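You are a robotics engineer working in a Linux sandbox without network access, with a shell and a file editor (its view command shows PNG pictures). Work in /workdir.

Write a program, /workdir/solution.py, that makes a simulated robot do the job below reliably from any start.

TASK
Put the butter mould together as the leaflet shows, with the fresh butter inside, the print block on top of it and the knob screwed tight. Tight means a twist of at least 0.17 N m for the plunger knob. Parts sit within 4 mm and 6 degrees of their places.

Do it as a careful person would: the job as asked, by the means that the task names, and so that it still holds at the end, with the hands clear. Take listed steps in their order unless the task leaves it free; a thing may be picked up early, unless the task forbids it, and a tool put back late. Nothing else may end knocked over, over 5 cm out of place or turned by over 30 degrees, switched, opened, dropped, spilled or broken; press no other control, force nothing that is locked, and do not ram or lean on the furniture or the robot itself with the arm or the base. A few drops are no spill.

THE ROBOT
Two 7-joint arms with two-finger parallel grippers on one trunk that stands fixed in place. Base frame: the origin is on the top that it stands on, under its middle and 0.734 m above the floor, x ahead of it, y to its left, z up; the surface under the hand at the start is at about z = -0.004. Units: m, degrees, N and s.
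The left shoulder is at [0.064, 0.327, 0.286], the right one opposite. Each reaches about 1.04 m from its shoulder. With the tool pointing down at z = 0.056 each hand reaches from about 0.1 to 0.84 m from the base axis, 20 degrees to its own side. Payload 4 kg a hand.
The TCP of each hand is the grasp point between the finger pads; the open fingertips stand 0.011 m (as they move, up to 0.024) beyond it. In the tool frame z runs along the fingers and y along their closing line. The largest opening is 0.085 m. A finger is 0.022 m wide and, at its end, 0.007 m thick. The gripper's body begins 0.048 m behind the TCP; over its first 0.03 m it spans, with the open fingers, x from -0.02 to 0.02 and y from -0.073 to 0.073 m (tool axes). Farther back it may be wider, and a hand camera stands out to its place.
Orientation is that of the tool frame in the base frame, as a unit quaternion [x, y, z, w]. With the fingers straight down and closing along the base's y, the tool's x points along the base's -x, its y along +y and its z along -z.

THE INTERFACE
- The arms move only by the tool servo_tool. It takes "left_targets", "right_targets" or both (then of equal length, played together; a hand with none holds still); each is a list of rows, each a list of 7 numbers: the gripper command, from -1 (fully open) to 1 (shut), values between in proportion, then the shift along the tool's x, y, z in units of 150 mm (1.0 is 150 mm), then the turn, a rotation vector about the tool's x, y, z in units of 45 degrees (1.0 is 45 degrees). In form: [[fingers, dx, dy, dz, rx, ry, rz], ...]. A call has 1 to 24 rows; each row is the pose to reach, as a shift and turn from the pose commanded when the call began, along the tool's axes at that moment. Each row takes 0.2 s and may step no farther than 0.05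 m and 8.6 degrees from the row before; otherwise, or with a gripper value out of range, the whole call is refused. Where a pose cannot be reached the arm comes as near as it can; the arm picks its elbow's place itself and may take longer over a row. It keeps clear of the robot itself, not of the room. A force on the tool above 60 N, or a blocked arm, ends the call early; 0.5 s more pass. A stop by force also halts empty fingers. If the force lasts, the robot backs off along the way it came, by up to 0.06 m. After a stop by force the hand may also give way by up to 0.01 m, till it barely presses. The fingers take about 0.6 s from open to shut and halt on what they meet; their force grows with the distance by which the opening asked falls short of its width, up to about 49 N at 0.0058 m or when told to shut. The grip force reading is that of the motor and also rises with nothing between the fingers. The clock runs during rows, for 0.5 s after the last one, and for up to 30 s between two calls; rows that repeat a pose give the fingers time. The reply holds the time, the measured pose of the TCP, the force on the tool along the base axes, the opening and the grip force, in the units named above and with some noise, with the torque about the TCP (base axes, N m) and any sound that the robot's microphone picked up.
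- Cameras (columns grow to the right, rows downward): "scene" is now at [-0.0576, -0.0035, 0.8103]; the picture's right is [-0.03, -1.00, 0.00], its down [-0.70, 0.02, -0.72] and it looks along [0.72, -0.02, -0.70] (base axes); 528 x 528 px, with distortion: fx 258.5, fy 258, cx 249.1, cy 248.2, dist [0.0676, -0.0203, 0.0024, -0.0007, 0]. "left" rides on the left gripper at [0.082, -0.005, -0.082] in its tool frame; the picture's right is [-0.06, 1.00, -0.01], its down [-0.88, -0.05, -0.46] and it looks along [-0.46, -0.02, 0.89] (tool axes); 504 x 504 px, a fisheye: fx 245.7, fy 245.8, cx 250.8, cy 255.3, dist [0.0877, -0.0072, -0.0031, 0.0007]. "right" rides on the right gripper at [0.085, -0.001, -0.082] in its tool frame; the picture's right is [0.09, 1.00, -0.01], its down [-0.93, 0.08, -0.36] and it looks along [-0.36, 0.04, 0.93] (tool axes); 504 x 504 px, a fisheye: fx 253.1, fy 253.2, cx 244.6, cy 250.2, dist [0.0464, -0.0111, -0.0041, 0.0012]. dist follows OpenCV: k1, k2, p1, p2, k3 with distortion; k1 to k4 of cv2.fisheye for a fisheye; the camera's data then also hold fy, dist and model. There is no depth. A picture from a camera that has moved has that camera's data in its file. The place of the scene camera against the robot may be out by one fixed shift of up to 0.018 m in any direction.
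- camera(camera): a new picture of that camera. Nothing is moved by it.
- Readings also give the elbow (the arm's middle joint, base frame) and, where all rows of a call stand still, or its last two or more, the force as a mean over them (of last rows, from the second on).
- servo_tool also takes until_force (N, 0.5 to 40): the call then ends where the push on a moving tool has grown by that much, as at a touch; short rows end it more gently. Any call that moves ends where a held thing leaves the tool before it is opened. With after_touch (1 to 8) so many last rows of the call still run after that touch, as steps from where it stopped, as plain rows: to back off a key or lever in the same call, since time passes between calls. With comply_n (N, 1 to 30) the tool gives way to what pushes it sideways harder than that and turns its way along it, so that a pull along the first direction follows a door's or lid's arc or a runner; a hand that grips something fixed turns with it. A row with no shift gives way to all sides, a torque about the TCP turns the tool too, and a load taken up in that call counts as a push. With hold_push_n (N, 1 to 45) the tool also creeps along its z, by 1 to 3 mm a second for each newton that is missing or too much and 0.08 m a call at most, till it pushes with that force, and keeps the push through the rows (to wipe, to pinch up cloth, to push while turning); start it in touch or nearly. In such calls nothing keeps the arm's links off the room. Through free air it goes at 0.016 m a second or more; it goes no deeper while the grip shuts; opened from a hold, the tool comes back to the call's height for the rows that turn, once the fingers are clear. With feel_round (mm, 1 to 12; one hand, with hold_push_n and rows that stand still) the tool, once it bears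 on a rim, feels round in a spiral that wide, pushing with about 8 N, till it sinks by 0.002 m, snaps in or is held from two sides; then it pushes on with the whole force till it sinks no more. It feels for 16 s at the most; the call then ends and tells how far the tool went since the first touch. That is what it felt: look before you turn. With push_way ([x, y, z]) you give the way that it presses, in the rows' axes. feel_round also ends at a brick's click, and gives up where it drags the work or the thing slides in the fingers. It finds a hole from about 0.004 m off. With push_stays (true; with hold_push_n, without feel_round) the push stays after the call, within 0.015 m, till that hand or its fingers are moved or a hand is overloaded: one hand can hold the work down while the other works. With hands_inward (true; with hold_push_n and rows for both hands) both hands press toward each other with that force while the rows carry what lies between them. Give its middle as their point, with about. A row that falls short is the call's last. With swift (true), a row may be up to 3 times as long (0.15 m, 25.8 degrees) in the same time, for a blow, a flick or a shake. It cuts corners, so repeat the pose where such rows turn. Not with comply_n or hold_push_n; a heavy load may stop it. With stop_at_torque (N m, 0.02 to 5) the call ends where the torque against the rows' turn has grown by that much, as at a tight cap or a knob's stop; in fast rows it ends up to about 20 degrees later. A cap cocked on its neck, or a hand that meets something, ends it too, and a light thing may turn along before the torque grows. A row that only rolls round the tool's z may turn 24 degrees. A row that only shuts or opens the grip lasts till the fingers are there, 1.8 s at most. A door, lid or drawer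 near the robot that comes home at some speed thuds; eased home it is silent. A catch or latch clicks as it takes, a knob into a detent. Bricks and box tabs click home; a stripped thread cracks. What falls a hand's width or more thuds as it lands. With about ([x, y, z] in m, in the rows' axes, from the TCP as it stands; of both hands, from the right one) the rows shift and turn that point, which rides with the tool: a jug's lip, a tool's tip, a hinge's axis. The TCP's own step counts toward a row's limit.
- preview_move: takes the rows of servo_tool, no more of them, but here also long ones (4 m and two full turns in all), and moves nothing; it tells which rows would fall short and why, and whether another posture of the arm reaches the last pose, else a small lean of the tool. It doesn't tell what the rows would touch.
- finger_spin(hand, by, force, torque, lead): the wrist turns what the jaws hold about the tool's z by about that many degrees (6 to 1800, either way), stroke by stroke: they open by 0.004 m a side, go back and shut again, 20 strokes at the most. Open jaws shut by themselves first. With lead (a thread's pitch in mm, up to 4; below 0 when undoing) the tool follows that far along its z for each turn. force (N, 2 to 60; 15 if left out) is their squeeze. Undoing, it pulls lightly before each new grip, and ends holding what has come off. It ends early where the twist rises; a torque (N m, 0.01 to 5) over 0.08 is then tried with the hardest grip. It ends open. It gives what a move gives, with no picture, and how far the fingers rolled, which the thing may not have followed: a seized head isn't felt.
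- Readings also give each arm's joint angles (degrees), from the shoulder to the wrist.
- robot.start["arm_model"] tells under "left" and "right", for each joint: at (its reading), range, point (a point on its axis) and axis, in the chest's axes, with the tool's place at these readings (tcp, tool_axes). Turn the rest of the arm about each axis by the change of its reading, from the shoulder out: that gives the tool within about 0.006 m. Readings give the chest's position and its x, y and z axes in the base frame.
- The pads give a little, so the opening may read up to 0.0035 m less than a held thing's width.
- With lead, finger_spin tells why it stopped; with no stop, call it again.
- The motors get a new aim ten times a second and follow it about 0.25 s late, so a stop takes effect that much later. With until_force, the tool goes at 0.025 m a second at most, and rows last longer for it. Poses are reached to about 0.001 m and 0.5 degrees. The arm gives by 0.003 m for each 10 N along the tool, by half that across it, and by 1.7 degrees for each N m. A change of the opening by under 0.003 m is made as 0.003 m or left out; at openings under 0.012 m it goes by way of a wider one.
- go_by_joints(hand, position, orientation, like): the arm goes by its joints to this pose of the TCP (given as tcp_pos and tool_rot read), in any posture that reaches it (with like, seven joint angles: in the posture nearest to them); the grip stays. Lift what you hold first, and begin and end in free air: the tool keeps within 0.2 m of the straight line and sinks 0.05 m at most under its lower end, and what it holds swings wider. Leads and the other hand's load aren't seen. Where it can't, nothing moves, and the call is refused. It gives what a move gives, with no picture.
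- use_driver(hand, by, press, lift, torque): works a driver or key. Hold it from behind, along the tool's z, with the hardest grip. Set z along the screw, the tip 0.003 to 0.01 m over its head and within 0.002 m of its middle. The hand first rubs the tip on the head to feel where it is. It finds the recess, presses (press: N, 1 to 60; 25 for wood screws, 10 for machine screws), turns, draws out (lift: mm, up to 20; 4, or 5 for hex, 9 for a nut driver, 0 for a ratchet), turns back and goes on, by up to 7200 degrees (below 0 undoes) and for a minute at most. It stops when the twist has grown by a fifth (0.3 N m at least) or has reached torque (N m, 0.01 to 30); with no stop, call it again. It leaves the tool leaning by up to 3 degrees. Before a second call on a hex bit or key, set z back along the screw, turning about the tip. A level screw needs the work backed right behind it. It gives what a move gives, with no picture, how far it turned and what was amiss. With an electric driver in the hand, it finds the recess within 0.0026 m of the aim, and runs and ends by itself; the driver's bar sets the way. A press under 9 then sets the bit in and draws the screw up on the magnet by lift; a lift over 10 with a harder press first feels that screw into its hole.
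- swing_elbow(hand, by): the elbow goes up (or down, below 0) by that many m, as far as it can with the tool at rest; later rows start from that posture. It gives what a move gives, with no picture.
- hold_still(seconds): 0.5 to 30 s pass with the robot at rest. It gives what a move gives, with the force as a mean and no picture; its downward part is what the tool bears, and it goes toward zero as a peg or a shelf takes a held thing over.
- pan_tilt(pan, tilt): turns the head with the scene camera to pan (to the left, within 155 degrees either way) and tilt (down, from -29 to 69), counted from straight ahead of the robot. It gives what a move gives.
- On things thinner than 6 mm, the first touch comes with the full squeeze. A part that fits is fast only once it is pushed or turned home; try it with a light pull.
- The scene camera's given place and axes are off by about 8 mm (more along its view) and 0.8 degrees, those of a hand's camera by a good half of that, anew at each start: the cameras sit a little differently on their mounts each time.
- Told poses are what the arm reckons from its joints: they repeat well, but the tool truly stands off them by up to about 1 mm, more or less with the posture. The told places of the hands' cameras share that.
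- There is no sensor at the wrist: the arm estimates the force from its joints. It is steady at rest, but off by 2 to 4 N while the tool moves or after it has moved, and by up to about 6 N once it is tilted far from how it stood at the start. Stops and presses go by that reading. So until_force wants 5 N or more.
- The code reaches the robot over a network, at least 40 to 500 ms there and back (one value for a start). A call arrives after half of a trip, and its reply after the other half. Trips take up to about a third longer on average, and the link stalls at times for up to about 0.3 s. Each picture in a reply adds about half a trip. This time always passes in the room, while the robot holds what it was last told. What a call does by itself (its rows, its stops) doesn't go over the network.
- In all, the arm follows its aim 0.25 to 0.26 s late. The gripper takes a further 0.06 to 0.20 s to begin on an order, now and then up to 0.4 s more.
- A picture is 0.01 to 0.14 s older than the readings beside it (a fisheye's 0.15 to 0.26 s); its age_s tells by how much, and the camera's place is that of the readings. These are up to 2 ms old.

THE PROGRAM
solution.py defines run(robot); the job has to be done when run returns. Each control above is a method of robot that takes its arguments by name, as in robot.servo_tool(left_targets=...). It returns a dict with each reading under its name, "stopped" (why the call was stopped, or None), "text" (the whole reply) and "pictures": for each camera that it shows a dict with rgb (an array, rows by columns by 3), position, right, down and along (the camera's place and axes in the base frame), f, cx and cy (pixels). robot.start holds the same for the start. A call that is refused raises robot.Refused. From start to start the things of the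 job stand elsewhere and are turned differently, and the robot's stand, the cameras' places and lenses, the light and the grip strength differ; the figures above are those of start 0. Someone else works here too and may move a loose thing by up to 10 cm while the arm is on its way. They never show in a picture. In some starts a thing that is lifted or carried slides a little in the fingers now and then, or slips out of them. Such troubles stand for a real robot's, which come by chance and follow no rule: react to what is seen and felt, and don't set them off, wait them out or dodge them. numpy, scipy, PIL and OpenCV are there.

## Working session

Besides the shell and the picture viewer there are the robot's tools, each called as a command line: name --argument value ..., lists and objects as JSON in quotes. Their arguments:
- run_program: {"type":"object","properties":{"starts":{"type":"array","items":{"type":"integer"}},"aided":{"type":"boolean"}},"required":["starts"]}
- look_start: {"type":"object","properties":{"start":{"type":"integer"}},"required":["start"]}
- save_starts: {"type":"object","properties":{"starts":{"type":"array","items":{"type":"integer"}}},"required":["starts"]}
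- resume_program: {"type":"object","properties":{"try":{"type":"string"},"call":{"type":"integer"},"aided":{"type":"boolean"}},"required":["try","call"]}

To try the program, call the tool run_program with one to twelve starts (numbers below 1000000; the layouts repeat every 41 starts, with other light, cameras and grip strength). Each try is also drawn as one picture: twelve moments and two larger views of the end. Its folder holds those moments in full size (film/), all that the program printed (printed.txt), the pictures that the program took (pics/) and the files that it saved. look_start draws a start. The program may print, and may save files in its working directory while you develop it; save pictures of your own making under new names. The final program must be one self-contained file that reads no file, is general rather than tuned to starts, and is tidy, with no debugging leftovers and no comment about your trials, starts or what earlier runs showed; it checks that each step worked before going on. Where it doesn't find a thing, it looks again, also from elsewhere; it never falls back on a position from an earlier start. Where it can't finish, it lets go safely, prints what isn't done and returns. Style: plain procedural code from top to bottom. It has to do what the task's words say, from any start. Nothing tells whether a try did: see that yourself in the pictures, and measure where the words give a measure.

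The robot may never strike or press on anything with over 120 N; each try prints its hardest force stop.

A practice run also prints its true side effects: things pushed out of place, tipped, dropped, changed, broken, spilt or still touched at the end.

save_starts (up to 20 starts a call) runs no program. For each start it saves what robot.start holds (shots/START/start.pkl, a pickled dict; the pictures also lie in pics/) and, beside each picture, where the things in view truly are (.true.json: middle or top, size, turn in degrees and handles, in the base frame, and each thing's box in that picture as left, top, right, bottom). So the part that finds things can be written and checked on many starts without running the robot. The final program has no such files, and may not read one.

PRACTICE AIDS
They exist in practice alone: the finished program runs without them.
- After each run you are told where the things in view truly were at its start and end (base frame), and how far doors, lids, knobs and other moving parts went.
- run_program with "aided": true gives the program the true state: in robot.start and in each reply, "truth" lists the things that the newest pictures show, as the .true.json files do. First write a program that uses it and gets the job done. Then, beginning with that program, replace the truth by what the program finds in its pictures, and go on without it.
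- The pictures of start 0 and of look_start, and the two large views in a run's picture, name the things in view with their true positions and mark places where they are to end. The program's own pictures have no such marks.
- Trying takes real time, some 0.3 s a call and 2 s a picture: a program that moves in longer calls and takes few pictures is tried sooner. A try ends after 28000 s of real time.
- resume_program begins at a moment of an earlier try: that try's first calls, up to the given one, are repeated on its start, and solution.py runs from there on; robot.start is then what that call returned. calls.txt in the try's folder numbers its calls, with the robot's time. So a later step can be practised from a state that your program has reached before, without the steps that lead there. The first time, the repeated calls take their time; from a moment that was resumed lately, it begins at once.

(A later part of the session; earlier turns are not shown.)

```bash
cd /workdir && cat src/c_find.py src/d_motion.py
```

```text
# ---------------------------------------------------------------- finding things

FLIPS = [np.eye(4), turn(Z, 180), turn(X, 180), turn(Y, 180)]
# The turns about its core under which a part looks much the same.
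LOOKALIKES = {
    "side": FLIPS,
    "end": [turn(Y, angle) for angle in (0, 90, 180, 270)],
    "yoke": [turn(X, angle) for angle in (0, 90, 180, 270)],
    "butter": [turn(X, angle) for angle in (0, 90)],
    "print block": FLIPS[:1],
    "knob": [turn(Z, yaw) @ turn(X, tilt) for tilt in range(0, 181, 45) for yaw in range(0, 360, 45 if tilt % 180 else 360)],
}


def plan_view(views, kind, centre, half, cell):
    """What the views show on a level plane, averaged: edges (two channels) and likeness to that kind."""
    points = level_grid(centre, half, cell)
    coarse = cv2.resize(points, None, fx=0.25, fy=0.25)
    total, count = 0.0, 0.2
    for view in views:
        seen = in_sight(view, coarse.reshape(-1, 3), others(None)).reshape(coarse.shape[:2]).astype(np.float32)
        seen = cv2.resize(seen, points.shape[1::-1]) > 0.99
        image = sample(view.image, project(view, points))
        total = total + np.dstack([grain(image), likeness(view, kind, image)]) * seen[..., None]
        count = count + seen[..., None]
    return (total / count).astype(np.float32)


def find_rectangles(views, kind, sides, centre, half, cell, most):
    """The likeliest poses of a rectangle of that kind's colour on the plane of centre, best first."""
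    plan = plan_view(views, kind, centre, half, cell)
    length, width = np.asarray(sides) / cell
    long_run, short_run = (int(side * 0.45) * 2 + 1 for side in (length, width))
    found = []
    for yaw in np.arange(0, 180, np.clip(130 / max(length, width), 1.5, 6)):
        c, s = np.cos(np.radians(yaw)), np.sin(np.radians(yaw))
        spin, old_middle = np.array([[c, s], [-s, c]]), (np.array(plan.shape[1::-1]) - 1) / 2
        new_middle = np.ceil(np.abs(spin) @ old_middle).astype(int) + 4
        turned = cv2.warpAffine(plan, np.c_[spin, new_middle - spin @ old_middle], tuple(2 * new_middle + 1))
        across = cv2.GaussianBlur(turned[..., 0] * float(c * c - s * s) + turned[..., 1] * float(2 * c * s), (3, 3), 0.6)
        flanks, tips = cv2.blur(-across, (long_run, 1)), cv2.blur(across, (1, short_run))
        edges = np.array([np.roll(flanks, way * round(width / 2), 0) for way in (-1, 1)]
                         + [np.roll(tips, way * round(length / 2), 1) for way in (-1, 1)])
        score = cv2.blur(turned[..., 2], (long_run, short_run)) ** 2 * (edges.mean(0) + edges.min(0) + 0.1)
        for _ in range(most):
            _, top, _, spot = cv2.minMaxLoc(score)
            found.append((top, centre @ turn(Z, yaw) @ shift(*(spot - new_middle) * cell)))
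            cv2.circle(score, spot, round(0.025 / cell), -1, -1)
    poses = []
    for top, pose in sorted(found, key=lambda entry: -entry[0]):
        if top > 0.015 and all(norm(pose[:3, 3] - kept[:3, 3]) > 0.015 for kept in poses):
            poses.append(pose)
    return poses[:most]


def flipped(part, flip):
    return part.pose @ about(size(part.kind)[2] / 2 * Z, flip)


def try_pose(views, kind, pose, belief):
    """Fits a guess; gives how well it matches then, and the fitted part."""
    views, guess = copies(views), new_part(kind, pose)
    fit(views, [guess], [belief], (6, 4, 3, 2))
    return match(views, guess) or 0.0, guess


def overlaps(guess):
    """Whether a guess is sunk into the board or the table, or stands where another part is known to be."""
    rim = moved(inv(job.board.pose), corners(guess))
    on_board = (np.abs(rim[:, :2]) < size("board")[:2] / 2 - 0.008).all(1)
    if (rim[:, 2] < np.where(on_board, -0.006, -0.018)).any():
        return True
    low, high = solid(guess.kind)[0].T
    points = moved(guess.pose, low + (high - low) * list(product((0.25, 0.5, 0.75), repeat=3)))
    return any((gap_to_boxes(moved(inv(part.pose), points), solid(part.kind)) < 0).mean() > 0.2
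               for part in others(None))


def face_grooves(views, side):
    """Turns a side's pose end for end if the views show its grooves on the other face."""
    def evidence(pose):
        guess, total = new_part("side", pose), 0.0
        for view in views:
            strokes = visible_edges(view, guess)
            local = moved(inv(pose), strokes.mean(1)) / scaled("side", 1)
            upright = np.abs((strokes[:, 1] - strokes[:, 0]) @ pose[:3, 2]) > 1e-4
            strokes = strokes[(np.abs(np.abs(local[:, 0]) - 55) < 5.1) & (upright | (np.abs(local[:, 1]) < 5))]
            if len(strokes):
                total += np.clip(find_edges(view, guess, strokes, 1.5)[2] - 0.04, 0, 0.25).sum()
        return total

    poses, side.pose = [side.pose, flipped(side, FLIPS[1])], None
    side.pose = max(poses, key=evidence)


def face_stud(views, block):
    """Turns the print block's pose over if the views don't show its brass stud on top."""
    def evidence(pose):
        stud, brass = moved(pose, scaled(block.kind, np.outer((31, 34, 37), Z))), [0.25, 0.25]
        for view in views:
            seen = in_sight(view, stud, others(block)) & ~hidden(stud, camera_pose(view)[:3, 3], pose, cores(block.kind))
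            brass.extend(likeness(view, "stud", sample(view.image, project(view, stud[seen]))))
        return np.mean(brass)

    block.pose = max(block.pose, flipped(block, FLIPS[2]), key=evidence)


def standing_guesses(views, kind, centre, half):
    """Guesses (match, part) for a part that stands upright on the plane of centre."""
    height, flips, guesses = size(kind)[2], FLIPS[:2 if kind == "side" else 1], []
    for top in find_rectangles(views, kind, size(kind)[:2], centre @ shift(z=height - 0.001), half, 0.002, 12):
        near = sorted(views, key=lambda view: norm(view.told[:2, 3] - top[:2, 3]))[:8]
        for flip in flips:
            pose = top @ shift(z=0.001 - height) @ flip
            if len(guesses) < 5 * len(flips) and not overlaps(new_part(kind, pose)):
                guesses.append(try_pose(near, kind, pose, spread(4, 4)))
    return guesses


def unexplained(view):
    """A mask that is 0 on the edges of the known parts and on the leaflet's drawings."""
    mask = np.ones(view.image.shape[:2], np.float32)
    for part in others(None):
        ends = project(view, visible_edges(view, part)[:, :2])
        lines = np.rint(1.5 * ends - 0.5 * ends[:, ::-1]).astype(np.int32)
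        cv2.polylines(mask, list(lines), False, 0, 5)
        if part is job.leaflet:
            page = level_grid(part.pose @ turn(X, 90) @ shift(y=0.16), (0.2, 0.13), 0.005).reshape(-1, 3)
            for pixel in project(view, page[in_sight(view, page)]).astype(int):
                cv2.circle(mask, pixel.tolist(), 6, 0, -1)
    return mask


def space_view(views, kind, points):
    """What the views show at each point of a grid (x, y, z, xyz), averaged.

    The first nine channels are a quadratic form: how clear an edge is along a direction. The last is the likeness.
    """
    total, count = np.zeros((points.size // 3, 10), np.float32), 1.0
    for view in views:
        pixels, colour = project(view, points), likeness(view, kind, view.image).astype(np.float32)
        weight = cv2.dilate(colour, np.ones((5, 5))) * unexplained(view)
        edges = cv2.GaussianBlur(grain(view.image) * weight[..., None], (0, 0), 1.8)
        values = sample(np.dstack([edges, colour]), pixels).reshape(-1, 3)
        steps = np.stack(np.gradient((pixels @ (1, 1j)).astype(np.complex64)), -1).reshape(-1, 3)
        steps /= norm(steps, axis=1)[:, None] / 2
        form = (steps[:, None] * steps[:, :, None] * (1j * values[:, 1] - values[:, 0])[:, None, None]).real
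        seen = in_sight(view, points.reshape(-1, 3), others(None))[:, None]
        total += np.c_[form.reshape(-1, 9), values[:, 2]] * seen
        count = count + seen
    return (total / count).astype(np.float32)


def find_blocks(views, kind, centre, half, most):
    """The likeliest poses of a part's core anywhere over the plane of centre, any way up; best first.

    Many random poses are scored on the edges and colours in space, and the better ones climb by random steps.
    """
    cell, random = 0.004, np.random.default_rng(len(views))
    ranges = [np.arange(low, high, cell) for low, high in ((-half, half), (-half, half), (-0.016, 0.15))]
    points = moved(centre, np.stack(np.meshgrid(*ranges, indexing="ij"), -1))
    space, shape = space_view(views, kind, points), points.shape[:3]
    sides = np.ptp(cores(kind)[0], axis=1)
    inner = sides * list(product((-0.3, 0.3), repeat=3))
    rims = [sides * [np.roll((along, *corner), axis) for corner in product((-0.5, 0.5), repeat=2)
                     for along in np.linspace(-0.5, 0.5, 2 * int(side / 0.025) + 3)[1::2]]
            for axis, side in enumerate(sides)]

    def values(spots, turns, offsets, channels):
        cells = np.rint(spots[:, :, None] + turns @ offsets.T / cell).astype(int)
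        return space[np.ravel_multi_index(tuple(cells.swapaxes(0, 1)), shape, "clip"), channels].mean(1)

    def score(spots, turns):
        forms = (values(spots, turns, rim, slice(9)).reshape(-1, 3, 3) for rim in rims)
        edges = [np.einsum("ni,nij,nj->n", way, form, way) for way, form in zip(turns.transpose(2, 0, 1), forms)]
        return np.sqrt(values(spots, turns, inner, 9)) * (np.minimum(sides, 0.05) @ np.sqrt(np.maximum(edges, 1e-4)))

    busy = uniform_filter(norm(space[:, :9], axis=1).reshape(shape) ** 2, round(np.median(sides) / cell) + 3)
    chance = np.abs(busy).ravel() * space[:, 9].astype(float) ** 3 + 1e-12
    pool = []
    for rest in [np.eye(4), turn(X, 90), turn(Y, 90)] * 2 + [None] * 6:
        spots = np.column_stack(np.unravel_index(random.choice(len(space), 30000, p=chance / chance.sum()), shape))
        turns = Rotation.from_quat(random.normal(size=(len(spots), 4)) * (1 if rest is None else (0, 0, 1, 1))).as_matrix()
        turns = turns if rest is None else turns @ rest[:3, :3]
        scores = score(spots, turns)
        best = np.argsort(-scores)[:250]
        pool.append((spots[best].astype(float), turns[best], scores[best]))
    spots, turns, scores = map(np.concatenate, zip(*pool))
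    for stride in np.geomspace(3, 0.5, 120):
        steps = stride * random.normal(size=(len(spots), 6)) * (random.random((len(spots), 6)) < 0.4)
        new_spots = spots + np.einsum("nij,nj->ni", turns, steps[:, :3])
        new_turns = turns @ Rotation.from_rotvec(2 * cell * steps[:, 3:] / np.sqrt(sides @ sides - sides ** 2)).as_matrix()
        new_scores = score(new_spots, new_turns)
        better = new_scores > scores
        spots[better], turns[better], scores[better] = new_spots[better], new_turns[better], new_scores[better]
    poses = []
    while len(poses) < most and scores.max() > 0:
        best, pose = scores.argmax(), np.eye(4)
        pose[:3, :3], pose[:3, 3] = turns[best], cell * spots[best] + [marks[0] for marks in ranges]
        poses.append(centre @ pose)
        scores[cell * norm(spots - spots[best], axis=1) < 0.004 + 0.004 * len(poses)] = 0
    return poses


def fallen_guesses(views, kind, centre, half):
    """Guesses (match, part) for a part that lies any way up, on anything."""
    from_core = shift(*-cores(kind)[0].mean(1))
    return [try_pose(views, kind, core @ way @ from_core, spread(6, 12))
            for core in find_blocks(views, kind, centre, half, 2 if kind == "knob" else 8) for way in LOOKALIKES[kind]]


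def find_board(views):
    """Places the board roughly, its x toward the left hand and its y toward the robot."""
    poses = find_rectangles(views, "board", size("board")[:2], shift(0.45, 0, 0.007), (0.65, 0.7), 0.008, 1)
    job.board.pose = poses[0] if poses else None


def find_leaflet(views):
    """Places the leaflet, which leans back from the board's near edge."""
    def standing(along, away, yaw):
        return job.board.pose @ shift(along, size("board")[1] / 2 + away, -0.008) @ turn(Z, yaw) @ turn(X, -29)

    job.leaflet.pose = standing(0, 0.05, 0)
    ranges = np.arange(-0.14, 0.141, 0.007), np.arange(0.015, 0.11, 0.005), np.arange(-16, 17, 2)
    job.leaflet.pose = best_pose(views, job.leaflet, [standing(*place) for place in product(*ranges)])
    fit(copies(views), [job.leaflet], [spread((5, 5, 1), 1)])


# ---------------------------------------------------------------- the arms

SHOULDER = {"left": np.array([0.06, 0.329, 0.2858]), "right": np.array([0.06, -0.329, 0.2858])}
JOINT_SIGNS = {"left": (-1, 1, 1, 1, 1, 1, 1), "right": (1, 1, -1, 1, -1, 1, -1)}
JOINT_LIMITS = (165, 120, 165, 141, 165, 113, 166)
UPPER_ARM, FOREARM, WRIST = 0.4208, 0.3143, 0.3095
WIDE_OPEN = 0.085
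CARRY_HEIGHT, HIGH = 0.19, 0.38
PARKED = {"left": shift(0.42, 0.48, HIGH) @ turn(Z, 203) @ turn(Y, 180),
          "right": shift(0.42, -0.44, HIGH) @ turn(Z, 163) @ turn(Y, 180)}
EDGE_POINTS = np.array([way for way in product(np.linspace(0, 1, 9), repeat=3) if sum(0 < s < 1 for s in way) < 2])


def joint_angles(hand, pose, roll):
    """The elbow-up joint angles for a pose, with the upper arm rolled by so many degrees. None if out of range."""
    wrist = moved(pose, -WRIST * Z) - SHOULDER[hand]
    cosine = (wrist @ wrist - UPPER_ARM ** 2 - FOREARM ** 2) / (2 * UPPER_ARM * FOREARM)
    if abs(cosine) > 0.93:
        return None
    bend, roll, radius = np.arccos(cosine), np.radians(roll), norm(wrist[:2])
    ahead, aside = FOREARM * np.sin(bend) * np.array([np.cos(roll), np.sin(roll)])
    if abs(aside) > 0.9 * radius:
        return None
    yaw = np.arctan2(wrist[1], wrist[0]) - np.arcsin(aside / radius)
    pitch = np.arctan2(np.sqrt(radius ** 2 - aside ** 2), wrist[2]) - np.arctan2(ahead, UPPER_ARM + FOREARM * cosine)
    forearm = Rotation.from_euler("ZYZ", [yaw, pitch, roll]) * Rotation.from_euler("y", bend)
    rest = forearm.as_matrix().T @ pose[:3, :3] * (-1, -1, 1)
    angles = np.degrees([yaw, pitch, roll, bend, np.arctan2(rest[1, 2], rest[0, 2]),
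                         np.arccos(np.clip(rest[2, 2], -1, 1)), np.arctan2(rest[2, 1], -rest[2, 0])])
    return angles * JOINT_SIGNS[hand] if (np.abs(angles) < JOINT_LIMITS).all() else None


def posture(hand, *poses):
    """Joint angles for the first pose from which the arm reaches the others too. None if there are none."""
    for roll in (0, 18, -18, 36, -36):
        found = [joint_angles(hand, pose, roll) for pose in poses]
        if all(angles is not None for angles in found) and np.ptp(found, axis=0).max() < 90:
            return found[0]
    return None


def within_reach(hand, pose):
    """The pose itself, or else the nearest one that the arm can take clear of the leaflet."""
    outward = (moved(pose, -WRIST * Z) - SHOULDER[hand]) * (1, 1, 0)
    to_ease = outward * (0.45 / norm(outward) - 1)
    for share, yaw in product(np.linspace(0, 1, 21), (0, 15, -15)):
        near = shift(*share * to_ease) @ about(pose[:3, 3], turn(Z, yaw)) @ pose
        while near[2, 3] < HIGH - 0.01 and not clear_of_leaflet(near, 0.03):
            near = shift(z=0.01) @ near
        if posture(hand, near) is not None:
            return near
    raise RuntimeError(f"the {hand} hand can't get near {np.round(pose[:3, 3], 2)}")


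def at_height(pose, z):
    return shift(z=z - pose[2, 3]) @ pose


def above(hand, pose, z=CARRY_HEIGHT):
    """The pose at the carrying height, drawn toward the shoulder if the arm would be stretched too far."""
    raised = at_height(pose, z)
    wrist = moved(raised, -WRIST * Z) - SHOULDER[hand]
    farthest = np.sqrt(0.715 ** 2 - wrist[2] ** 2)
    return shift(*wrist[:2] * min(0, farthest / norm(wrist[:2]) - 1)) @ raised


def backed(pose, distance):
    """The tool's pose drawn upward along the faces of its pads."""
    way = Z - pose[2, 1] * pose[:3, 1]
    return shift(*distance * way / norm(way)) @ pose


def gap_between(pose, boxes, other_pose, other_boxes):
    """The least gap between two sets of boxes, judged by points along their edges."""
    def gap(pose, boxes, solids):
        points = boxes[:, None, :, 0] + EDGE_POINTS * np.ptp(boxes, axis=2)[:, None]
        return gap_to_boxes(moved(pose, points.reshape(-1, 3)), solids).min()

    relative = inv(other_pose) @ pose
    return min(gap(relative, boxes, other_boxes), gap(inv(relative), other_boxes, boxes))


def is_clear(pose, boxes, obstacles, margin):
    nearest_first = sorted(obstacles, key=lambda part: norm((part.pose - pose)[:, 3]))
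    return all(gap_between(pose, boxes, part.pose, solid(part.kind)) > margin for part in nearest_first)


def clear_of_leaflet(pose, margin):
    return job.leaflet.pose is None or is_clear(pose, hand_boxes(WIDE_OPEN), [job.leaflet], margin)


def tool(hand):
    pose = shift(*job.reply[f"{hand}_tcp_pos"])
    pose[:3, :3] = Rotation.from_quat(job.reply[f"{hand}_tool_rot"]).as_matrix()
    return pose


def opening(hand):
    return job.reply[f"{hand}_gripper_width"]


def call(control, aims=None, **arguments):
    """Works a control of the robot; a held part goes with its hand. True unless the call was stopped."""
    held = job.held
    in_hand = inv(tool(held.hand)) @ held.part.pose if held else None
    job.reply = getattr(job.robot, control)(**arguments)
    job.aimed.update(aims or {})
    for hand in HANDS:
        if job.reply["stopped"] or control == "finger_spin" or norm((tool(hand) - job.aimed[hand])[:, 3]) > 0.006:
            job.aimed[hand] = tool(hand)
    if held:
        held.part.pose = tool(held.hand) @ in_hand
        if opening(held.hand) < held.width - 0.006 or job.reply[f"{held.hand}_finger_force"] < 0.5:
            job.held, job.doubted = None, [held.part]
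            raise RuntimeError(f"the {held.part.kind} slipped out of the fingers")
    return not job.reply["stopped"]


def only_slid():
    """Whether the last call was stopped for a part that the fingers do still hold."""
    return "left the tool" in str(job.reply["stopped"])


def servo_row(width, way):
    fingers = np.clip(1 - 2 * width / WIDE_OPEN, -1, 1)
    return np.r_[fingers, way[:3, 3] / 0.15, np.degrees(rotation_vector(way)) / 45].tolist()


def follow(hand, poses, **options):
    """Moves a hand through poses, one a row. True unless something stopped it."""
    rows = [servo_row(job.asked[hand], inv(job.aimed[hand]) @ pose) for pose in poses]
    return call("servo_tool", {hand: poses[-1]}, **{f"{hand}_targets": rows}, **options)


def move(hand, goal, step=0.03, **options):
    """Moves a hand straight to a pose, at a speed of one step a row."""
    start = job.aimed[hand]
    way = np.r_[(inv(start) @ goal)[:3, 3], rotation_vector(inv(start) @ goal)]
    count = int(np.clip(np.ceil(max(norm(way[:3]) / step, np.degrees(norm(way[3:])) / 5)), 1, 24))
    free = follow(hand, [start @ twist(way * row / count) for row in range(1, count + 1)], **options)
    return move(hand, goal, step, **options) if only_slid() else free


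def set_fingers(hand, width, rows=1):
    """Brings the jaws to an opening, evenly over so many rows."""
    widths, job.asked[hand] = np.linspace(job.asked[hand], width, rows + 1)[1:], width
    call("servo_tool", **{f"{hand}_targets": [servo_row(width, np.eye(4)) for width in widths]})


def rise(hand, z=CARRY_HEIGHT):
    if tool(hand)[2, 3] < z - 0.002:
        move(hand, above(hand, job.aimed[hand], z), 0.02)


def swing(hand, pose, *later):
    """Goes to a pose by the joints, in a posture that suits the later poses too."""
    angles = posture(hand, pose, *later)
    if angles is None:
        raise RuntimeError(f"the {hand} hand can't reach {np.round(pose[:3, 3], 2)}")
    while not call("go_by_joints", {hand: pose}, hand=hand, position=pose[:3, 3].tolist(), like=angles.tolist(),
                   orientation=Rotation.from_matrix(pose[:3, :3]).as_quat().tolist()):
        if not only_slid():
            raise RuntimeError(f"the {hand} arm {job.reply['stopped']}")


def travel(hand, goal, *later):
    """Goes to a pose in free air: straight, or high up if the leaflet is near the way, or else round by the side."""
    line = np.linspace(tool(hand)[:3, 3], goal[:3, 3], 20)
    free = job.leaflet.pose is not None and gap_to_boxes(moved(inv(job.leaflet.pose), line), solid("leaflet")).min() > 0.1
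    for route in ("straight", "high", "round")[0 if free else 1:]:
        stops = {"straight": [], "high": [tool(hand), goal], "round": [tool(hand), PARKED[hand], goal]}[route]
        try:
            for stop in stops:
                if route == "round" or stop[2, 3] < HIGH - 0.03:
                    swing(hand, within_reach(hand, at_height(stop, HIGH)))
            swing(hand, goal, *later)
            return
        except job.robot.Refused:
            if route == "round":
                raise


def park(hand):
    if norm(tool(hand)[:3, 3] - PARKED[hand][:3, 3]) > 0.01:
        rise(hand)
        travel(hand, PARKED[hand])


def look(*cameras):
    """New views from these cameras, taken with the robot at rest."""
    call("hold_still", seconds=0.5)
    hands = [(tool(hand), opening(hand)) for hand in HANDS]
    return [make_view(camera, job.robot.camera(camera=camera)["pictures"][camera], hands) for camera in cameras]


def viewpoint(centre, x, y, z, yaw, tilt=0):
    """The tool's pose with its camera at x, y, z from centre, facing toward yaw and tipped up by tilt."""
    return centre @ shift(x, y, z) @ turn(Z, yaw) @ turn(Y, 180 - tilt) @ shift(-0.08, 0, 0.08)


def skeleton(hand, pose):
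    """Points along the middle of the arm and the hand."""
    angles = np.radians(posture(hand, within_reach(hand, pose)) * JOINT_SIGNS[hand])
    elbow = SHOULDER[hand] + Rotation.from_euler("ZY", angles[:2]).apply(UPPER_ARM * Z)
    joints = SHOULDER[hand], elbow, moved(pose, -WRIST * Z), pose[:3, 3]
    return np.linspace(joints[:-1], joints[1:], 8).reshape(-1, 3)


def watch(hand, point, route):
    """Brings the idle hand's camera to bear on a point, clear of the poses on the other hand's route."""
    ends = [skeleton(OTHER[hand], pose) for pose in (tool(OTHER[hand]), *route)]
    swept = np.vstack([np.linspace(a, b, 10).reshape(-1, 3) for a, b in zip(ends, ends[1:])])
    for distance, bearing in product((0.34, 0.39, 0.44), (60, 45, 75, 90, 30, 105)):
        centre = shift(*point[:2]) @ turn(Z, bearing * np.sign(SHOULDER[hand][1]))
        pose = viewpoint(centre, distance, 0, 0.28, 180, 32)
        if (posture(hand, pose) is not None and clear_of_leaflet(pose, 0.05)
                and norm(swept[:, None] - skeleton(hand, pose), axis=2).min() > 0.21):
            if norm((tool(hand) - pose)[:, 3]) > 0.02:
                rise(hand)
                travel(hand, pose)
            return
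    park(hand)


def look_from(hand, poses):
    """Views from the hand's camera at these poses, or as near as it gets, in the order that turns the wrist least."""
    park(OTHER[hand])
    rise(hand)
    poses = sorted((within_reach(hand, pose) for pose in poses), key=lambda pose: posture(hand, pose)[6])
    first, last = (abs(posture(hand, poses[end])[6] - job.reply[f"{hand}_joint angles"][6]) for end in (0, -1))
    views = []
    for pose in poses if first < last else poses[::-1]:
        with suppress(job.robot.Refused):
            travel(hand, pose)
        views += look(hand)
    return views
```

```bash
cd /workdir && cat src/e_survey.py; sed -n 1,330p src/f_job.py
```

```text
# ---------------------------------------------------------------- learning where everything is

FOUND = 0.55
RESTING = spread((4, 4, 0.05), (0.05, 0.05, 4))


def missing():
    return [part for part in job.loose if part.pose is None]


def settle(part):
    """A part that nearly stands on the board does stand on it."""
    level = job.base.pose[2, 3]
    if lean(part.pose[:3, 2]) < 3.5 and abs(part.pose[2, 3] - level) < 0.003:
        part.pose = shift(*moved(part.pose, 0.7 * size(part.kind)[2] * Z)[:2], level) @ turn(Z, heading(part.pose[:, 0]))


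def identify(views):
    """Finds the parts that stand on the board, then those across its edge, then those on the table."""
    for drop in scaled("board", (0, 6, 12)):
        for kinds in (("side", "end", "print block", "butter"), ("yoke", "knob")):
            guesses = [guess for kind in kinds if kind in [part.kind for part in missing()]
                       for guess in standing_guesses(views, kind, job.board.pose @ shift(z=-drop), (0.5, 0.27))]
            dbg("identify", drop, [(g.kind, round(s, 2), mm(middle(g))) for s, g in guesses if s > 0.35])  #DBG
            for score, guess in sorted(guesses, key=lambda entry: -entry[0]):
                wanted = [part for part in missing() if part.kind == guess.kind]
                if wanted and score > FOUND and not overlaps(guess):
                    wanted[0].pose = guess.pose
                    settle(wanted[0])
                    if guess.kind == "side":
                        face_grooves(views, wanted[0])


def board_views(hand):
    way = 1 if hand == "left" else -1
    return look_from(hand, [viewpoint(job.board.pose, way * x, y, 0.315, yaw)
                            for x, (y, yaw) in product((0.1, 0.33), ((0.12, -90), (-0.14, 90)))])


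def base_views(hand):
    way = 1 if hand == "left" else -1
    places = ((0, 0.02, 0.225, -90, -15), (way * 0.13, 0, 0.21, 90 + way * 90, 20),
              (0, -0.13, 0.21, 90, 20), (-way * 0.06, 0, 0.225, 90 - way * 90, 0))
    return look_from(hand, [viewpoint(job.base.pose, *place) for place in places])


def survey():
    """Finds the board, the base and the parts, and with them the parts' scale and how the cameras sit."""
    job.scale, job.mount = 0.97, dict.fromkeys((*HANDS, "scene"), np.eye(4))
    for part in job.parts:
        part.pose = None
    hands = [(tool(hand), opening(hand)) for hand in HANDS]
    views = [make_view(name, picture, hands) for name, picture in (job.reply.get("pictures") or {}).items()]
    for hand in HANDS:
        rise(hand, HIGH)
    for hand in HANDS:
        park(hand)
    for pan, tilt in ((0, 58), (25, 50), (-25, 50)):
        call("pan_tilt", pan=pan, tilt=tilt)
        views += look(*job.mount)
        find_board(views)
        if job.board.pose is not None:
            break
    else:
        raise RuntimeError("the work board is not to be seen")
    find_leaflet(views)
    dbg("board", mm(job.board.pose[:3, 3]), heading(job.board.pose[:, 0]), "leaflet", mm(job.leaflet.pose[:3, 3]), heading(job.leaflet.pose[:, 0]))  #DBG

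    views = board_views("right") + board_views("left")
    tops = find_rectangles(views, "base", size("base")[:2], job.board.pose @ shift(z=0.03), (0.3, 0.22), 0.004, 1)
    if not tops:
        raise RuntimeError("the mould's base is not to be seen")
    job.base.pose = tops[0] @ shift(z=-0.03) @ FLIPS[int(tops[0][:, 0] @ job.board.pose[:, 0] < 0)]
    find_leaflet(views)
    close = base_views("left") + base_views("right")
    fit(views + close, [job.base], [spread(10, (0.3, 0.3, 3))], (12, 12, 8, 6, 4, 3), calibrate=True)
    dbg("base", mm(job.base.pose[:3, 3]), heading(job.base.pose[:, 0]), match(views + close, job.base), job.scale)  #DBG
    if match(views + close, job.base) < FOUND:
        raise RuntimeError("the mould's base doesn't look as it should")

    job.board.pose = at_height(job.board.pose, job.base.pose[2, 3])
    ranges = np.arange(-0.05, 0.051, 0.004), np.arange(-0.04, 0.041, 0.004), np.arange(-4, 4.1, 0.5)
    job.board.pose = best_pose(views, job.board, [job.board.pose @ shift(x, y) @ turn(Z, yaw)
                                                  for x, y, yaw in product(*ranges)])
    fit(copies(views), [job.board], [spread((4, 4, 0.001), (0.001, 0.001, 1))])
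    find_leaflet(views)
    dbg("board", mm(job.board.pose[:3, 3]), heading(job.board.pose[:, 0]), "leaflet", mm(job.leaflet.pose[:3, 3]), heading(job.leaflet.pose[:, 0]))  #DBG
    identify(views)
    found = [part for part in [job.base, *job.loose] if part.pose is not None]
    fit(views + close, found, [spread(3, 3)] * len(found), (4, 3, 2, 2), calibrate=True)
    for part in found:
        settle(part)
    job.surveyed = True
    dbg("survey scale", job.scale, [(p.kind, mm(middle(p)), round(heading(p.pose[:, 0]), 1), round(match(views, p), 2)) for p in found])  #DBG


def track(views, part, belief, least, guesses=()):
    """Measures a part anew near where it was. False, and nothing changed, if it matches by less than least."""
    before = part.pose
    starts = [(0.06, before, (2, 2, 2)), (0, before, (10, 8, 6, 4, 3, 2))]
    if guesses:
        starts.append((0, best_pose(views, part, guesses), (3, 2, 2, 2)))
    results = []
    for trust, start, reaches in starts:
        part.pose, tried = start, copies(views)
        fit(tried, [part], [belief], reaches)
        score = match(tried, part) or 0.0
        results.append((score + trust, score, part.pose))
    _, score, pose = max(results, key=lambda result: result[0])
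    dbg("track", part.kind, " | ".join("%s%.2f %s" % ("*" if r[2] is pose else "", r[1], delta(before, r[2]) if r[2] is pose else "") for r in results))  #DBG
    part.pose = pose if score >= least else before
    return score >= least


def views_around(point, radius, height, count):
    """Views of a point from all round, by the nearer hand; from other sides after each setback."""
    hand = min(HANDS, key=lambda hand: norm((SHOULDER[hand] - point)[:2]) + 0.3 * norm(tool(hand)[:2, 3] - point[:2]))
    yaws = heading(point - SHOULDER[hand]) + (np.arange(count) + 0.4 * job.setbacks) * 360 / count
    return look_from(hand, [viewpoint(shift(*point[:2]) @ turn(Z, yaw), -radius, 0, height, 0) for yaw in yaws])


def close_views(guess):
    """Views from just high enough for the fingers to pass over the parts nearby."""
    near = [part for part in [guess, job.base, *job.loose] if part.pose is not None and norm(middle(part) - middle(guess)) < 0.25]
    top = max(corners(part)[:, 2].max() for part in near)
    return views_around(middle(guess), 0.07, max(0.195, top + 0.125), 3)


def examine(views, guess):
    """Tells from close views which way up a guess lies; gives how well it matches then, and the fitted part."""
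    kind, core = guess.kind, cores(guess.kind)[0].mean(1)
    fitted = [try_pose(views, kind, guess.pose @ about(core, way), spread(4, 6)) for way in LOOKALIKES[kind]]
    dbg("examine", kind, mm(middle(guess)), *("%.2f(%d)" % (s, lean(g.pose[:3, 2])) for s, g in fitted[:8]))  #DBG
    _, guess = max(fitted, key=lambda entry: entry[0] + 0.02 * (lean(entry[1].pose[:3, 2]) < 10) - overlaps(entry[1]))
    if kind == "print block":
        face_stud(views, guess)
    if kind == "butter" and guess.pose[2, 2] < 0:
        guess.pose = flipped(guess, FLIPS[2])
    score, guess = try_pose(views, kind, guess.pose, spread(3, 3))
    return score - 0.5 * overlaps(guess), guess


def distinct(guesses, distance):
    """The guessed parts, best first, but for those that lie near a better one."""
    kept = []
    for _, guess in sorted(guesses, key=lambda entry: -entry[0]):
        if all(norm(middle(guess) - middle(other)) > distance for other in kept):
            kept.append(guess)
    return kept


def finds_around(place, kind, last):
    """Yields (match, part) for what looks like that kind of part near a place, each one seen from close up."""
    views, centre = views_around(place, 0.12, 0.3, 4), shift(*place[:2], job.board.pose[2, 3])
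    guesses = fallen_guesses(views, kind, centre, 0.22) + standing_guesses(views, kind, centre, (0.24, 0.24))
    guesses = [(score, guess) for score, guess in guesses if not overlaps(guess)]
    if last is not None:
        score, guess = try_pose(views, kind, last, spread(4, 4))
        guesses.append((score + 0.1, guess))
    guesses = [(score, guess) for score, guess in guesses if score > 0.42]
    dbg("seek", kind, mm(place), *("%.2f%s" % (s, np.round(middle(g), 3)) for s, g in sorted(guesses, key=lambda entry: -entry[0])[:3]))  #DBG
    for lead in distinct(guesses, 0.05)[:3]:
        views = close_views(lead)
        rivals = [guess for guess in distinct(guesses, 0.008) if norm(middle(guess) - middle(lead)) < 0.05]
        yield max((examine(views, rival) for rival in rivals[:3]), key=lambda entry: entry[0])


def seek(part):
    """Finds a part whose place is in doubt: around that place, and unless it is plain there, all over the board."""
    last, best, pose = part.pose, FOUND, None
    places = ([] if last is None else [middle(part)]) + list(moved(job.board.pose, np.outer((0, 0.33, -0.33), X)))
    part.pose = None
    for score, guess in (find for place in places for find in finds_around(place, part.kind, last)):
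        dbg("examined", part.kind, score, mm(middle(guess)), lean(guess.pose[:3, 2]))  #DBG
        if score > 0.5 and last is not None and norm((guess.pose - last)[:2, 3]) < 0.14:
            score += 0.08
        if score > best:
            best, pose = score, guess.pose
        if best > 0.68 + 0.03 * job.setbacks:
            break
    if pose is None:
        job.setbacks += 2
        raise RuntimeError(f"the {part.kind} is not to be found")
    part.pose = pose
    settle(part)


# ---------------------------------------------------------------- the mould

# The leaflet's steps: the kind of part, and its x, y, z (mm) and yaw on the base.
SEATS = [("side", 0, -33, 18, 0), ("side", 0, 33, 18, 180), ("end", -55, 0, 30, 90), ("end", 55, 0, 30, 90),
         ("yoke", -75, 0, 61, 90), ("yoke", 75, 0, 61, 90), ("butter", 0, 0, 30, 0),
         ("print block", 0, 0, 70, 0), ("knob", 0, 0, 98, 0)]
# In mm: how far above its seat a part begins to go in, and how far above it the fingers may let go.
WAY_IN = {"side": 12, "end": 54, "yoke": 23, "butter": 54, "print block": 14, "knob": 12}
LET_GO = {"side": 4, "end": 10, "yoke": 6, "butter": 35, "print block": 6, "knob": 10.5}
THREAD_LENGTH, THREAD_PITCH = 8.5, 1.25
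TIGHT = 0.35
MOST_SETBACKS = 10


def seated(*kinds):
    return [part for part in job.loose if part.seat and (not kinds or part.kind in kinds)]


def open_seats():
    return [seat for seat in SEATS if seat not in [part.seat for part in job.loose]]


def seat_pose(seat):
    """Where a part belongs; the ends and yokes follow the sides, which have some play, and the knob its stud."""
    kind, x, y, z, yaw = seat
    if kind == "knob" and seated("print block"):
        return seated("print block")[0].pose @ shift(z=size("print block")[2])
    frame, skew = job.base.pose, 0
    if kind in ("end", "yoke") and len(seated("side")) == 2:
        far, near = (moved(inv(frame) @ side.pose, size("side")[2] * Z)
                     for side in sorted(seated("side"), key=lambda side: side.seat))
        frame, skew = frame @ shift(*(far + near)[:2] / 2), heading(near - far) - 90
    return frame @ shift(*scaled(kind, (x, y, z))) @ turn(Z, yaw + skew)


def nearest_turn(part, seat):
    """Of the poses in which a part fits its seat, the one turned least from its own."""
    place = seat_pose(seat)
    yaw = heading((inv(place) @ part.pose)[:, 0])
    return place @ turn(Z, {"side": 0, "knob": yaw}.get(part.kind, 180 * round(yaw / 180)))


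def sits(part, seat):
    """Whether a part is in its seat; the knob may still stand up on the thread."""
    place = new_part(part.kind, nearest_turn(part, seat))
    off = middle(part) - middle(place)
    dbg("sits", seat, mm(off), delta(place.pose, part.pose))  #DBG
    height, angle = (0.012, 8) if part.kind == "knob" else (0.002, 4.5)
    return norm(off[:2]) < 0.0033 and -0.006 < off[2] < height and angle_between(place.pose, part.pose) < angle


def track_mould(views):
    """Measures the base anew, also if it was moved, and with it a held part and those that guide it in."""
    before, belief = job.base.pose, spread((3, 3, 0.05), (0.01, 0.01, 2))
    if not track(views, job.base, belief, 0.6):
        steps = np.arange(-0.12, 0.121, 0.005)
        grid = [before @ shift(x, y) for x, y in product(steps, steps)]
        guesses = [best_pose(views, job.base, [pose @ turn(Z, yaw) for pose in grid]) for yaw in range(-45, 46, 3)]
        if not track(views, job.base, belief, 0.4, guesses):
            raise RuntimeError("the mould is not where it was")
    for part in seated():
        part.pose = job.base.pose @ inv(before) @ part.pose
    guides = seated("side", "print block")
    parts, beliefs = [job.base, *guides], [belief] + [spread((0.5, 0.5, 0.01), (0.05, 0.05, 0.3))] * len(guides)
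    if job.held:
        parts, beliefs = parts + [job.held.part], beliefs + [spread(1, (0.1, 1, 0.3), tool(job.held.hand))]
    was = parts[-1].pose  #DBG
    fit(views, parts, beliefs, (2, 2, 2))
    dbg("guides", [delta(nearest_turn(p, p.seat), p.pose) for p in guides], "last", delta(was, parts[-1].pose))  #DBG


# ---------------------------------------------------------------- choosing a grip

# In mm: how far the fingertips go over a part.
GRIP_DEPTH = {"side": 24, "end": 22, "yoke": 10.5, "butter": 15, "print block": 12.5, "knob": 23}


def grip_frames(kind):
    """Turns of a part's frame that put y along a line to close the jaws on, and z toward the hand."""
    lines = [turn(Z, yaw) for yaw in range(0, 180, 15)] if kind == "knob" else [np.eye(4), turn(Z, 90), turn(X, 90)]
    return [line @ turn(Y, face) @ turn(Z, flip) for line in lines for face in (0, 90, 180, 270) for flip in (0, 180)]


def grips(kind):
    """The ways to hold a part, each with the tool's pose in the part's frame.

    For more reach the hand may come at a yoke askew; the jaws then tip it into line.
    """
    for core, frame in product(cores(kind), grip_frames(kind)):
        length, width, height = norm(frame[:3, :3].T * np.ptp(core, axis=1), axis=1)
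        if width > 0.07:
            continue
        can_place = frame[2, 2] > 0.9 and abs(width - size(kind)[1]) < 0.001
        offsets = (0,) if kind == "knob" else (0, 0.1, -0.1, 0.2, -0.2, 0.3, -0.3)
        leans = [(tilt, 0) for tilt in range(-48, 49, 12)] + [(0, 8), (0, -8), (0, 15), (0, -15)] * (kind == "yoke")
        for offset, share, (tilt, askew) in product(offsets, (1, 0.7), leans):
            depth = share * min(scaled(kind, GRIP_DEPTH[kind]), height - 0.002)
            corner = 0.008 * np.cos(np.radians(tilt)) + 0.011 * abs(np.sin(np.radians(tilt)))
            pads = shift(*core.mean(1)) @ frame @ shift(offset * length, 0, height / 2 - depth + corner)
            pose, approach = (pads @ turn(Y, 180 + tilt) @ turn(X, roll) @ shift(z=0.008 - finger_reach(width))
                              for roll in (0, askew))
            cost = abs(offset) * (40 if kind == "butter" else 10) + 6 * (1 - share) + abs(tilt) / 20 + abs(askew) / 6
            yield SimpleNamespace(pose=pose, approach=approach, width=width, can_place=can_place, cost=cost)


def reach_cost(hand, pose):
    """How awkward it is for a hand to come down to a pose from the carrying height; infinite if it can't."""
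    angles = posture(hand, pose, backed(pose, 0.04), above(hand, pose)) if lean(-pose[:3, 2]) < 55 else None
    if angles is None:
        return np.inf
    across = max(0, -pose[1, 3] * np.sign(SHOULDER[hand][1]))
    return lean(-pose[:3, 2]) / 20 + abs(angles[2]) / 30 + (angles[6] / 200) ** 2 + 4 * across


def ways_to_take(parts, choice, toward):
    """The ways to pick up one of the parts with one of the grips, easiest first."""
    ways = []
    for grip, part, hand in product(choice, parts, HANDS):
        pose = part.pose @ grip.approach
        cost = grip.cost + reach_cost(hand, pose) + 2 * norm(middle(part) - toward)
        for used, tried in job.failed_grips:
            cost += 0.7 * (hand == used) + 1.6 * (norm((pose - tried)[:, 3]) < 0.007) * (1 + (norm(pose - tried) < 0.1))
        if cost < np.inf:
            ways += [SimpleNamespace(cost=cost + extra, part=part, hand=hand, grip=grip, gape=grip.width + play)
                     for extra, play in ((0, min(0.024, WIDE_OPEN - grip.width)), (0.8, 0.008))]
    for way in sorted(ways, key=lambda way: way.cost):
        part, shut = way.part, hand_boxes(way.grip.width + 0.002)
        pose = part.pose @ way.grip.approach
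        if (is_clear(part.pose @ way.grip.pose, shut, [part], 0) and is_clear(pose, shut, others(part), 0.001)
                and all(is_clear(backed(pose, up), hand_boxes(way.gape), others(part), 0.0015) for up in (0, 0.03))):
            yield way


def pose_at_seat(hand, part, grip_pose, width, seat):
    """The easiest pose of the tool with a part, held that way, in its seat. None if the hand doesn't fit there."""
    yaws = range(0, 360, {"side": 360, "knob": 30}.get(part.kind, 180))
    homes = sorted((seat_pose(seat) @ turn(Z, yaw) @ grip_pose for yaw in yaws), key=lambda home: reach_cost(hand, home))
    for home in homes:
        highest = shift(z=scaled(part.kind, LET_GO[part.kind])) @ home
        if reach_cost(hand, home) < np.inf and can_open(highest, width, part):
            return home
    return None


def can_open(pose, width, part):
    return all(is_clear(pose, hand_boxes(width + play), others(part), 0.0005) for play in (0, 0.008))


# ---------------------------------------------------------------- taking and placing

def close_on(hand, part, grip):
    """Eases the jaws shut to a little under a part's width: some 20 N on wood, 2 N on the soft butter."""
    squeezes, least, rows = (0.0026, 0.004), 10, 1
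    if part.kind == "butter":
        squeezes, least, rows = (0.0019, 0.002, 0.0022, 0.0025, 0.003), 1.3, 20
    for squeeze in squeezes:
        set_fingers(hand, grip.width - squeeze + 0.006)
        set_fingers(hand, grip.width - squeeze, rows)
        force = job.reply[f"{hand}_finger_force"]
        dbg("grip", part.kind, mm(grip.width), mm(opening(hand)), force)  #DBG
        if force > least:
            break
    if not (force > least and -0.0055 < opening(hand) - grip.width < 0.003):
        raise RuntimeError(f"the fingers missed the {part.kind}")
    off = inv(part.pose @ grip.approach) @ tool(hand)
    part.pose = tool(hand) @ inv(grip.pose @ twist([off[0, 3], 0, off[2, 3], 0, rotation_vector(off)[1], 0]))
    job.held = SimpleNamespace(hand=hand, part=part, width=grip.width)


def let_go(hand):
    """Opens the jaws a little, draws the hand clear of what they held, and opens them wide."""
    if job.held and job.held.hand == hand:
        job.held = None
    set_fingers(hand, min(opening(hand) + 0.009, WIDE_OPEN))
    if job.held:
        move(hand, job.aimed[hand] @ shift(z=-0.07), 0.01)
    elif tool(hand)[2, 3] < CARRY_HEIGHT - 0.01:
        move(hand, backed(job.aimed[hand], 0.04), 0.01)
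    set_fingers(hand, WIDE_OPEN)


def track_held(views):
    """Measures how the held part lies between the pads, where it may have slid and turned."""
    hand, part = job.held.hand, job.held.part
    pads = tool(hand) @ shift(z=finger_reach(job.held.width) - 0.008)
    for step, least in ((1, 0.6), (2, 0.4)):
        slides = step * np.arange(-0.012, 0.0121, 0.002)
        turns = [turn(Y, pitch) @ inv(pads) @ part.pose for pitch in step * np.arange(-20, 21, 2.5)]
        guesses = [pads @ shift(x, 0, z) @ turned for x, z, turned in product(slides, slides, turns)]
        if track(views, part, spread((2, 1, 2), (0.1, 3, 0.2), pads), least, guesses):
            return
    raise RuntimeError(f"the {part.kind} is not in the fingers as it was")


def pick(way):
    hand, part, grip = way.hand, way.part, way.grip
    dbg("pick", part.kind, hand, "cost %.2f" % way.cost, mm(middle(part)), delta(np.eye(4), grip.approach), way.gape)  #DBG
    job.doubted = [part]
    job.failed_grips.append((hand, part.pose @ grip.approach))
    travel(hand, above(hand, part.pose @ grip.approach), part.pose @ grip.approach)
    for height in (0.04, 0.03):
        if not track(look(hand), part, RESTING, max(0.5 - 0.04 * job.setbacks, 0.35)):
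            raise RuntimeError(f"the {part.kind} is not where it was")
        job.asked[hand] = WIDE_OPEN if height > 0.03 else way.gape
        move(hand, backed(part.pose @ grip.approach, height))
    if not move(hand, part.pose @ grip.approach, 0.004, until_force=8):
        raise RuntimeError(f"the fingers met something on their way to the {part.kind}")
    close_on(hand, part, grip)
    job.failed_grips.clear()
    move(hand, shift(z=0.02) @ job.aimed[hand], 0.007)
    rise(hand)


def aim(seat):
    """Looks at the held part and the mould with both hands; gives the tool's pose with that part in its seat."""
    views = look(*HANDS)
    track_held(views)
    track_mould(views)
    return nearest_turn(job.held.part, seat) @ inv(job.held.part.pose) @ tool(job.held.hand)


def rub(hand, centre, radius):
    """Moves the hand once round a small level circle, so that a part which bears on a rim slips off it."""
    follow(hand, [shift(*radius * turn(Z, yaw)[:3, 0]) @ centre for yaw in range(0, 400, 20)] + [centre])


def lower_in(seat, nudge):
    """Lowers the held part into its seat as far as the fingers fit. False if it sticks before that."""
    hand, part, width = job.held.hand, job.held.part, job.held.width
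    home = shift(*job.base.pose[:3, :2] @ nudge / 1000) @ aim(seat)
    way_in, highest = scaled(part.kind, (WAY_IN[part.kind], LET_GO[part.kind]))
    stop = scaled("knob", THREAD_LENGTH - 1.5) if part.kind == "knob" else -0.0005
    while not can_open(shift(z=stop) @ home, width, part):
        stop += 0.0005
        if stop > highest + 0.003:
            raise RuntimeError(f"the {part.kind} has slid so that the fingers are in the way")
    move(hand, shift(z=way_in + 0.003) @ home, 0.004)
    for radius in (0,) if part.kind == "butter" else (0, 0.0015, 0.0025):
        if radius:
            rub(hand, at_height(home, tool(hand)[2, 3] - 0.002), radius)
        move(hand, shift(z=stop) @ home, 0.002, until_force=8)
        short = part.pose[2, 3] - seat_pose(seat)[2, 3]
        dbg("lowered", part.kind, "stop", mm(stop), "short", mm(short), delta(nearest_turn(part, seat), part.pose))  #DBG
        if short < np.clip(highest + 0.0005, stop + 0.0012, stop + 0.003):
            return True
    move(hand, shift(z=way_in + 0.008) @ home, 0.008)
    return False


def catch_thread():
    """Rubs the knob round on the stud under a light push, so that it sinks onto the thread."""
    hand, knob = job.held.hand, job.held.part
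    on_thread = seat_pose(SEATS[-1])[2, 3] + scaled("knob", THREAD_LENGTH)
    centre = at_height(job.aimed[hand], on_thread - 0.0015 + (tool(hand) - knob.pose)[2, 3])
    for radius in (0.0015, 0.003):
        rub(hand, centre, radius)
        dbg("rubbed", mm(knob.pose[2, 3] - on_thread))  #DBG
        if knob.pose[2, 3] < on_thread + 0.0003:
            break


def place(seat):
    hand, part = job.held.hand, job.held.part
    home = pose_at_seat(hand, part, inv(part.pose) @ tool(hand), job.held.width, seat)
    if home is None:
        raise RuntimeError(f"the {part.kind} can't be put in as it is held")
    travel(hand, above(hand, home, max(CARRY_HEIGHT, tool(hand)[2, 3])), home)
    watch(OTHER[hand], seat_pose(seat)[:3, 3], [home])
    move(hand, shift(z=scaled(part.kind, WAY_IN[part.kind] + 8)) @ aim(seat), 0.02)
    if part.kind != "butter":
        set_fingers(hand, 0)
    nudges = (0, 0), (0, 0), (0.8, 0.8), (-0.8, -0.8), (0.8, -0.8), (-0.8, 0.8)
    if not any(lower_in(seat, nudge) for nudge in nudges):
        raise RuntimeError(f"the {part.kind} doesn't go in")
    if part.kind == "knob":
        catch_thread()
    let_go(hand)
    part.pose = shift(z=scaled("knob", THREAD_LENGTH) * (part.kind == "knob")) @ nearest_turn(part, seat)
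    views = look(*HANDS)
    track_mould(views)
    if not (track(views, part, spread(1, 1), 0.5) and sits(part, seat)):
        seek(part)
        if not sits(part, seat):
            raise RuntimeError(f"the {part.kind} doesn't sit in its place")
    part.seat, job.doubted, job.setbacks = seat, [], 0
    rise(hand)


def free_spots(hand, part, grip_pose):
    """Poses of the tool that set a held part down on the board, on the face away from the hand; easiest first."""
    rest = inv(min(grip_frames(part.kind), key=lambda frame: frame[:, 2] @ grip_pose[:, 2]))
    half = np.abs(rest[:3, :3]) @ size(part.kind) / 2
    on_spot = shift(z=half[2]) @ rest @ shift(z=-size(part.kind)[2] / 2) @ grip_pose
    spots = []
    for x, y, yaw in product(np.arange(-0.33, 0.34, 0.03), np.arange(-0.12, 0.13, 0.02), range(0, 360, 90)):
        spot = job.board.pose @ shift(x, y) @ turn(Z, yaw)
        cost = reach_cost(hand, spot @ on_spot) + 5 * abs(norm(spot[:2, 3] - SHOULDER[hand][:2]) - 0.5)
        if cost < np.inf and (np.abs((x, y)) + np.abs(moved(turn(Z, yaw), half))[:2] < size("board")[:2] / 2).all():
            spots.append((cost, spot))
    for margin, (_, spot) in product((0.035, 0.02, 0.008), sorted(spots, key=lambda entry: entry[0])):
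        room = np.array([[(-side, side) for side in half[:2] + margin] + [(0.002, 2 * half[2])]])
        if is_clear(spot, room, others(part), 0):
            yield spot @ on_spot


def set_down():
    hand, part = job.held.hand, job.held.part
    spots = list(islice(free_spots(hand, part, inv(part.pose) @ tool(hand)), 40))
    if not spots:
        raise RuntimeError(f"there is no room to put the {part.kind} down")
    spot = next((spot for spot in spots if can_open(spot, job.held.width, part)), spots[0])
    job.doubted = [part]
    park(OTHER[hand])
    rise(hand)
    travel(hand, above(hand, spot), spot)
    move(hand, shift(z=0.03) @ spot, 0.02)
    move(hand, spot, 0.002, until_force=7)
    let_go(hand)
    rise(hand)


# ---------------------------------------------------------------- turning a fallen part over

def meeting_pose(grip_poses):
    """Where to hold a part in the air so that both hands reach their grips on it. None if there is no such pose."""
    left, right = (-grip_poses[hand][:3, 2] for hand in ("left", "right"))
    across, up = (left - right) / norm(left - right), (left + right) / norm(left + right)
    level = np.eye(4)
    level[:3, :3] = np.cross(across, up), across, up
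    level = level @ shift(*-sum(grip_poses.values())[:3, 3] / 2)
```

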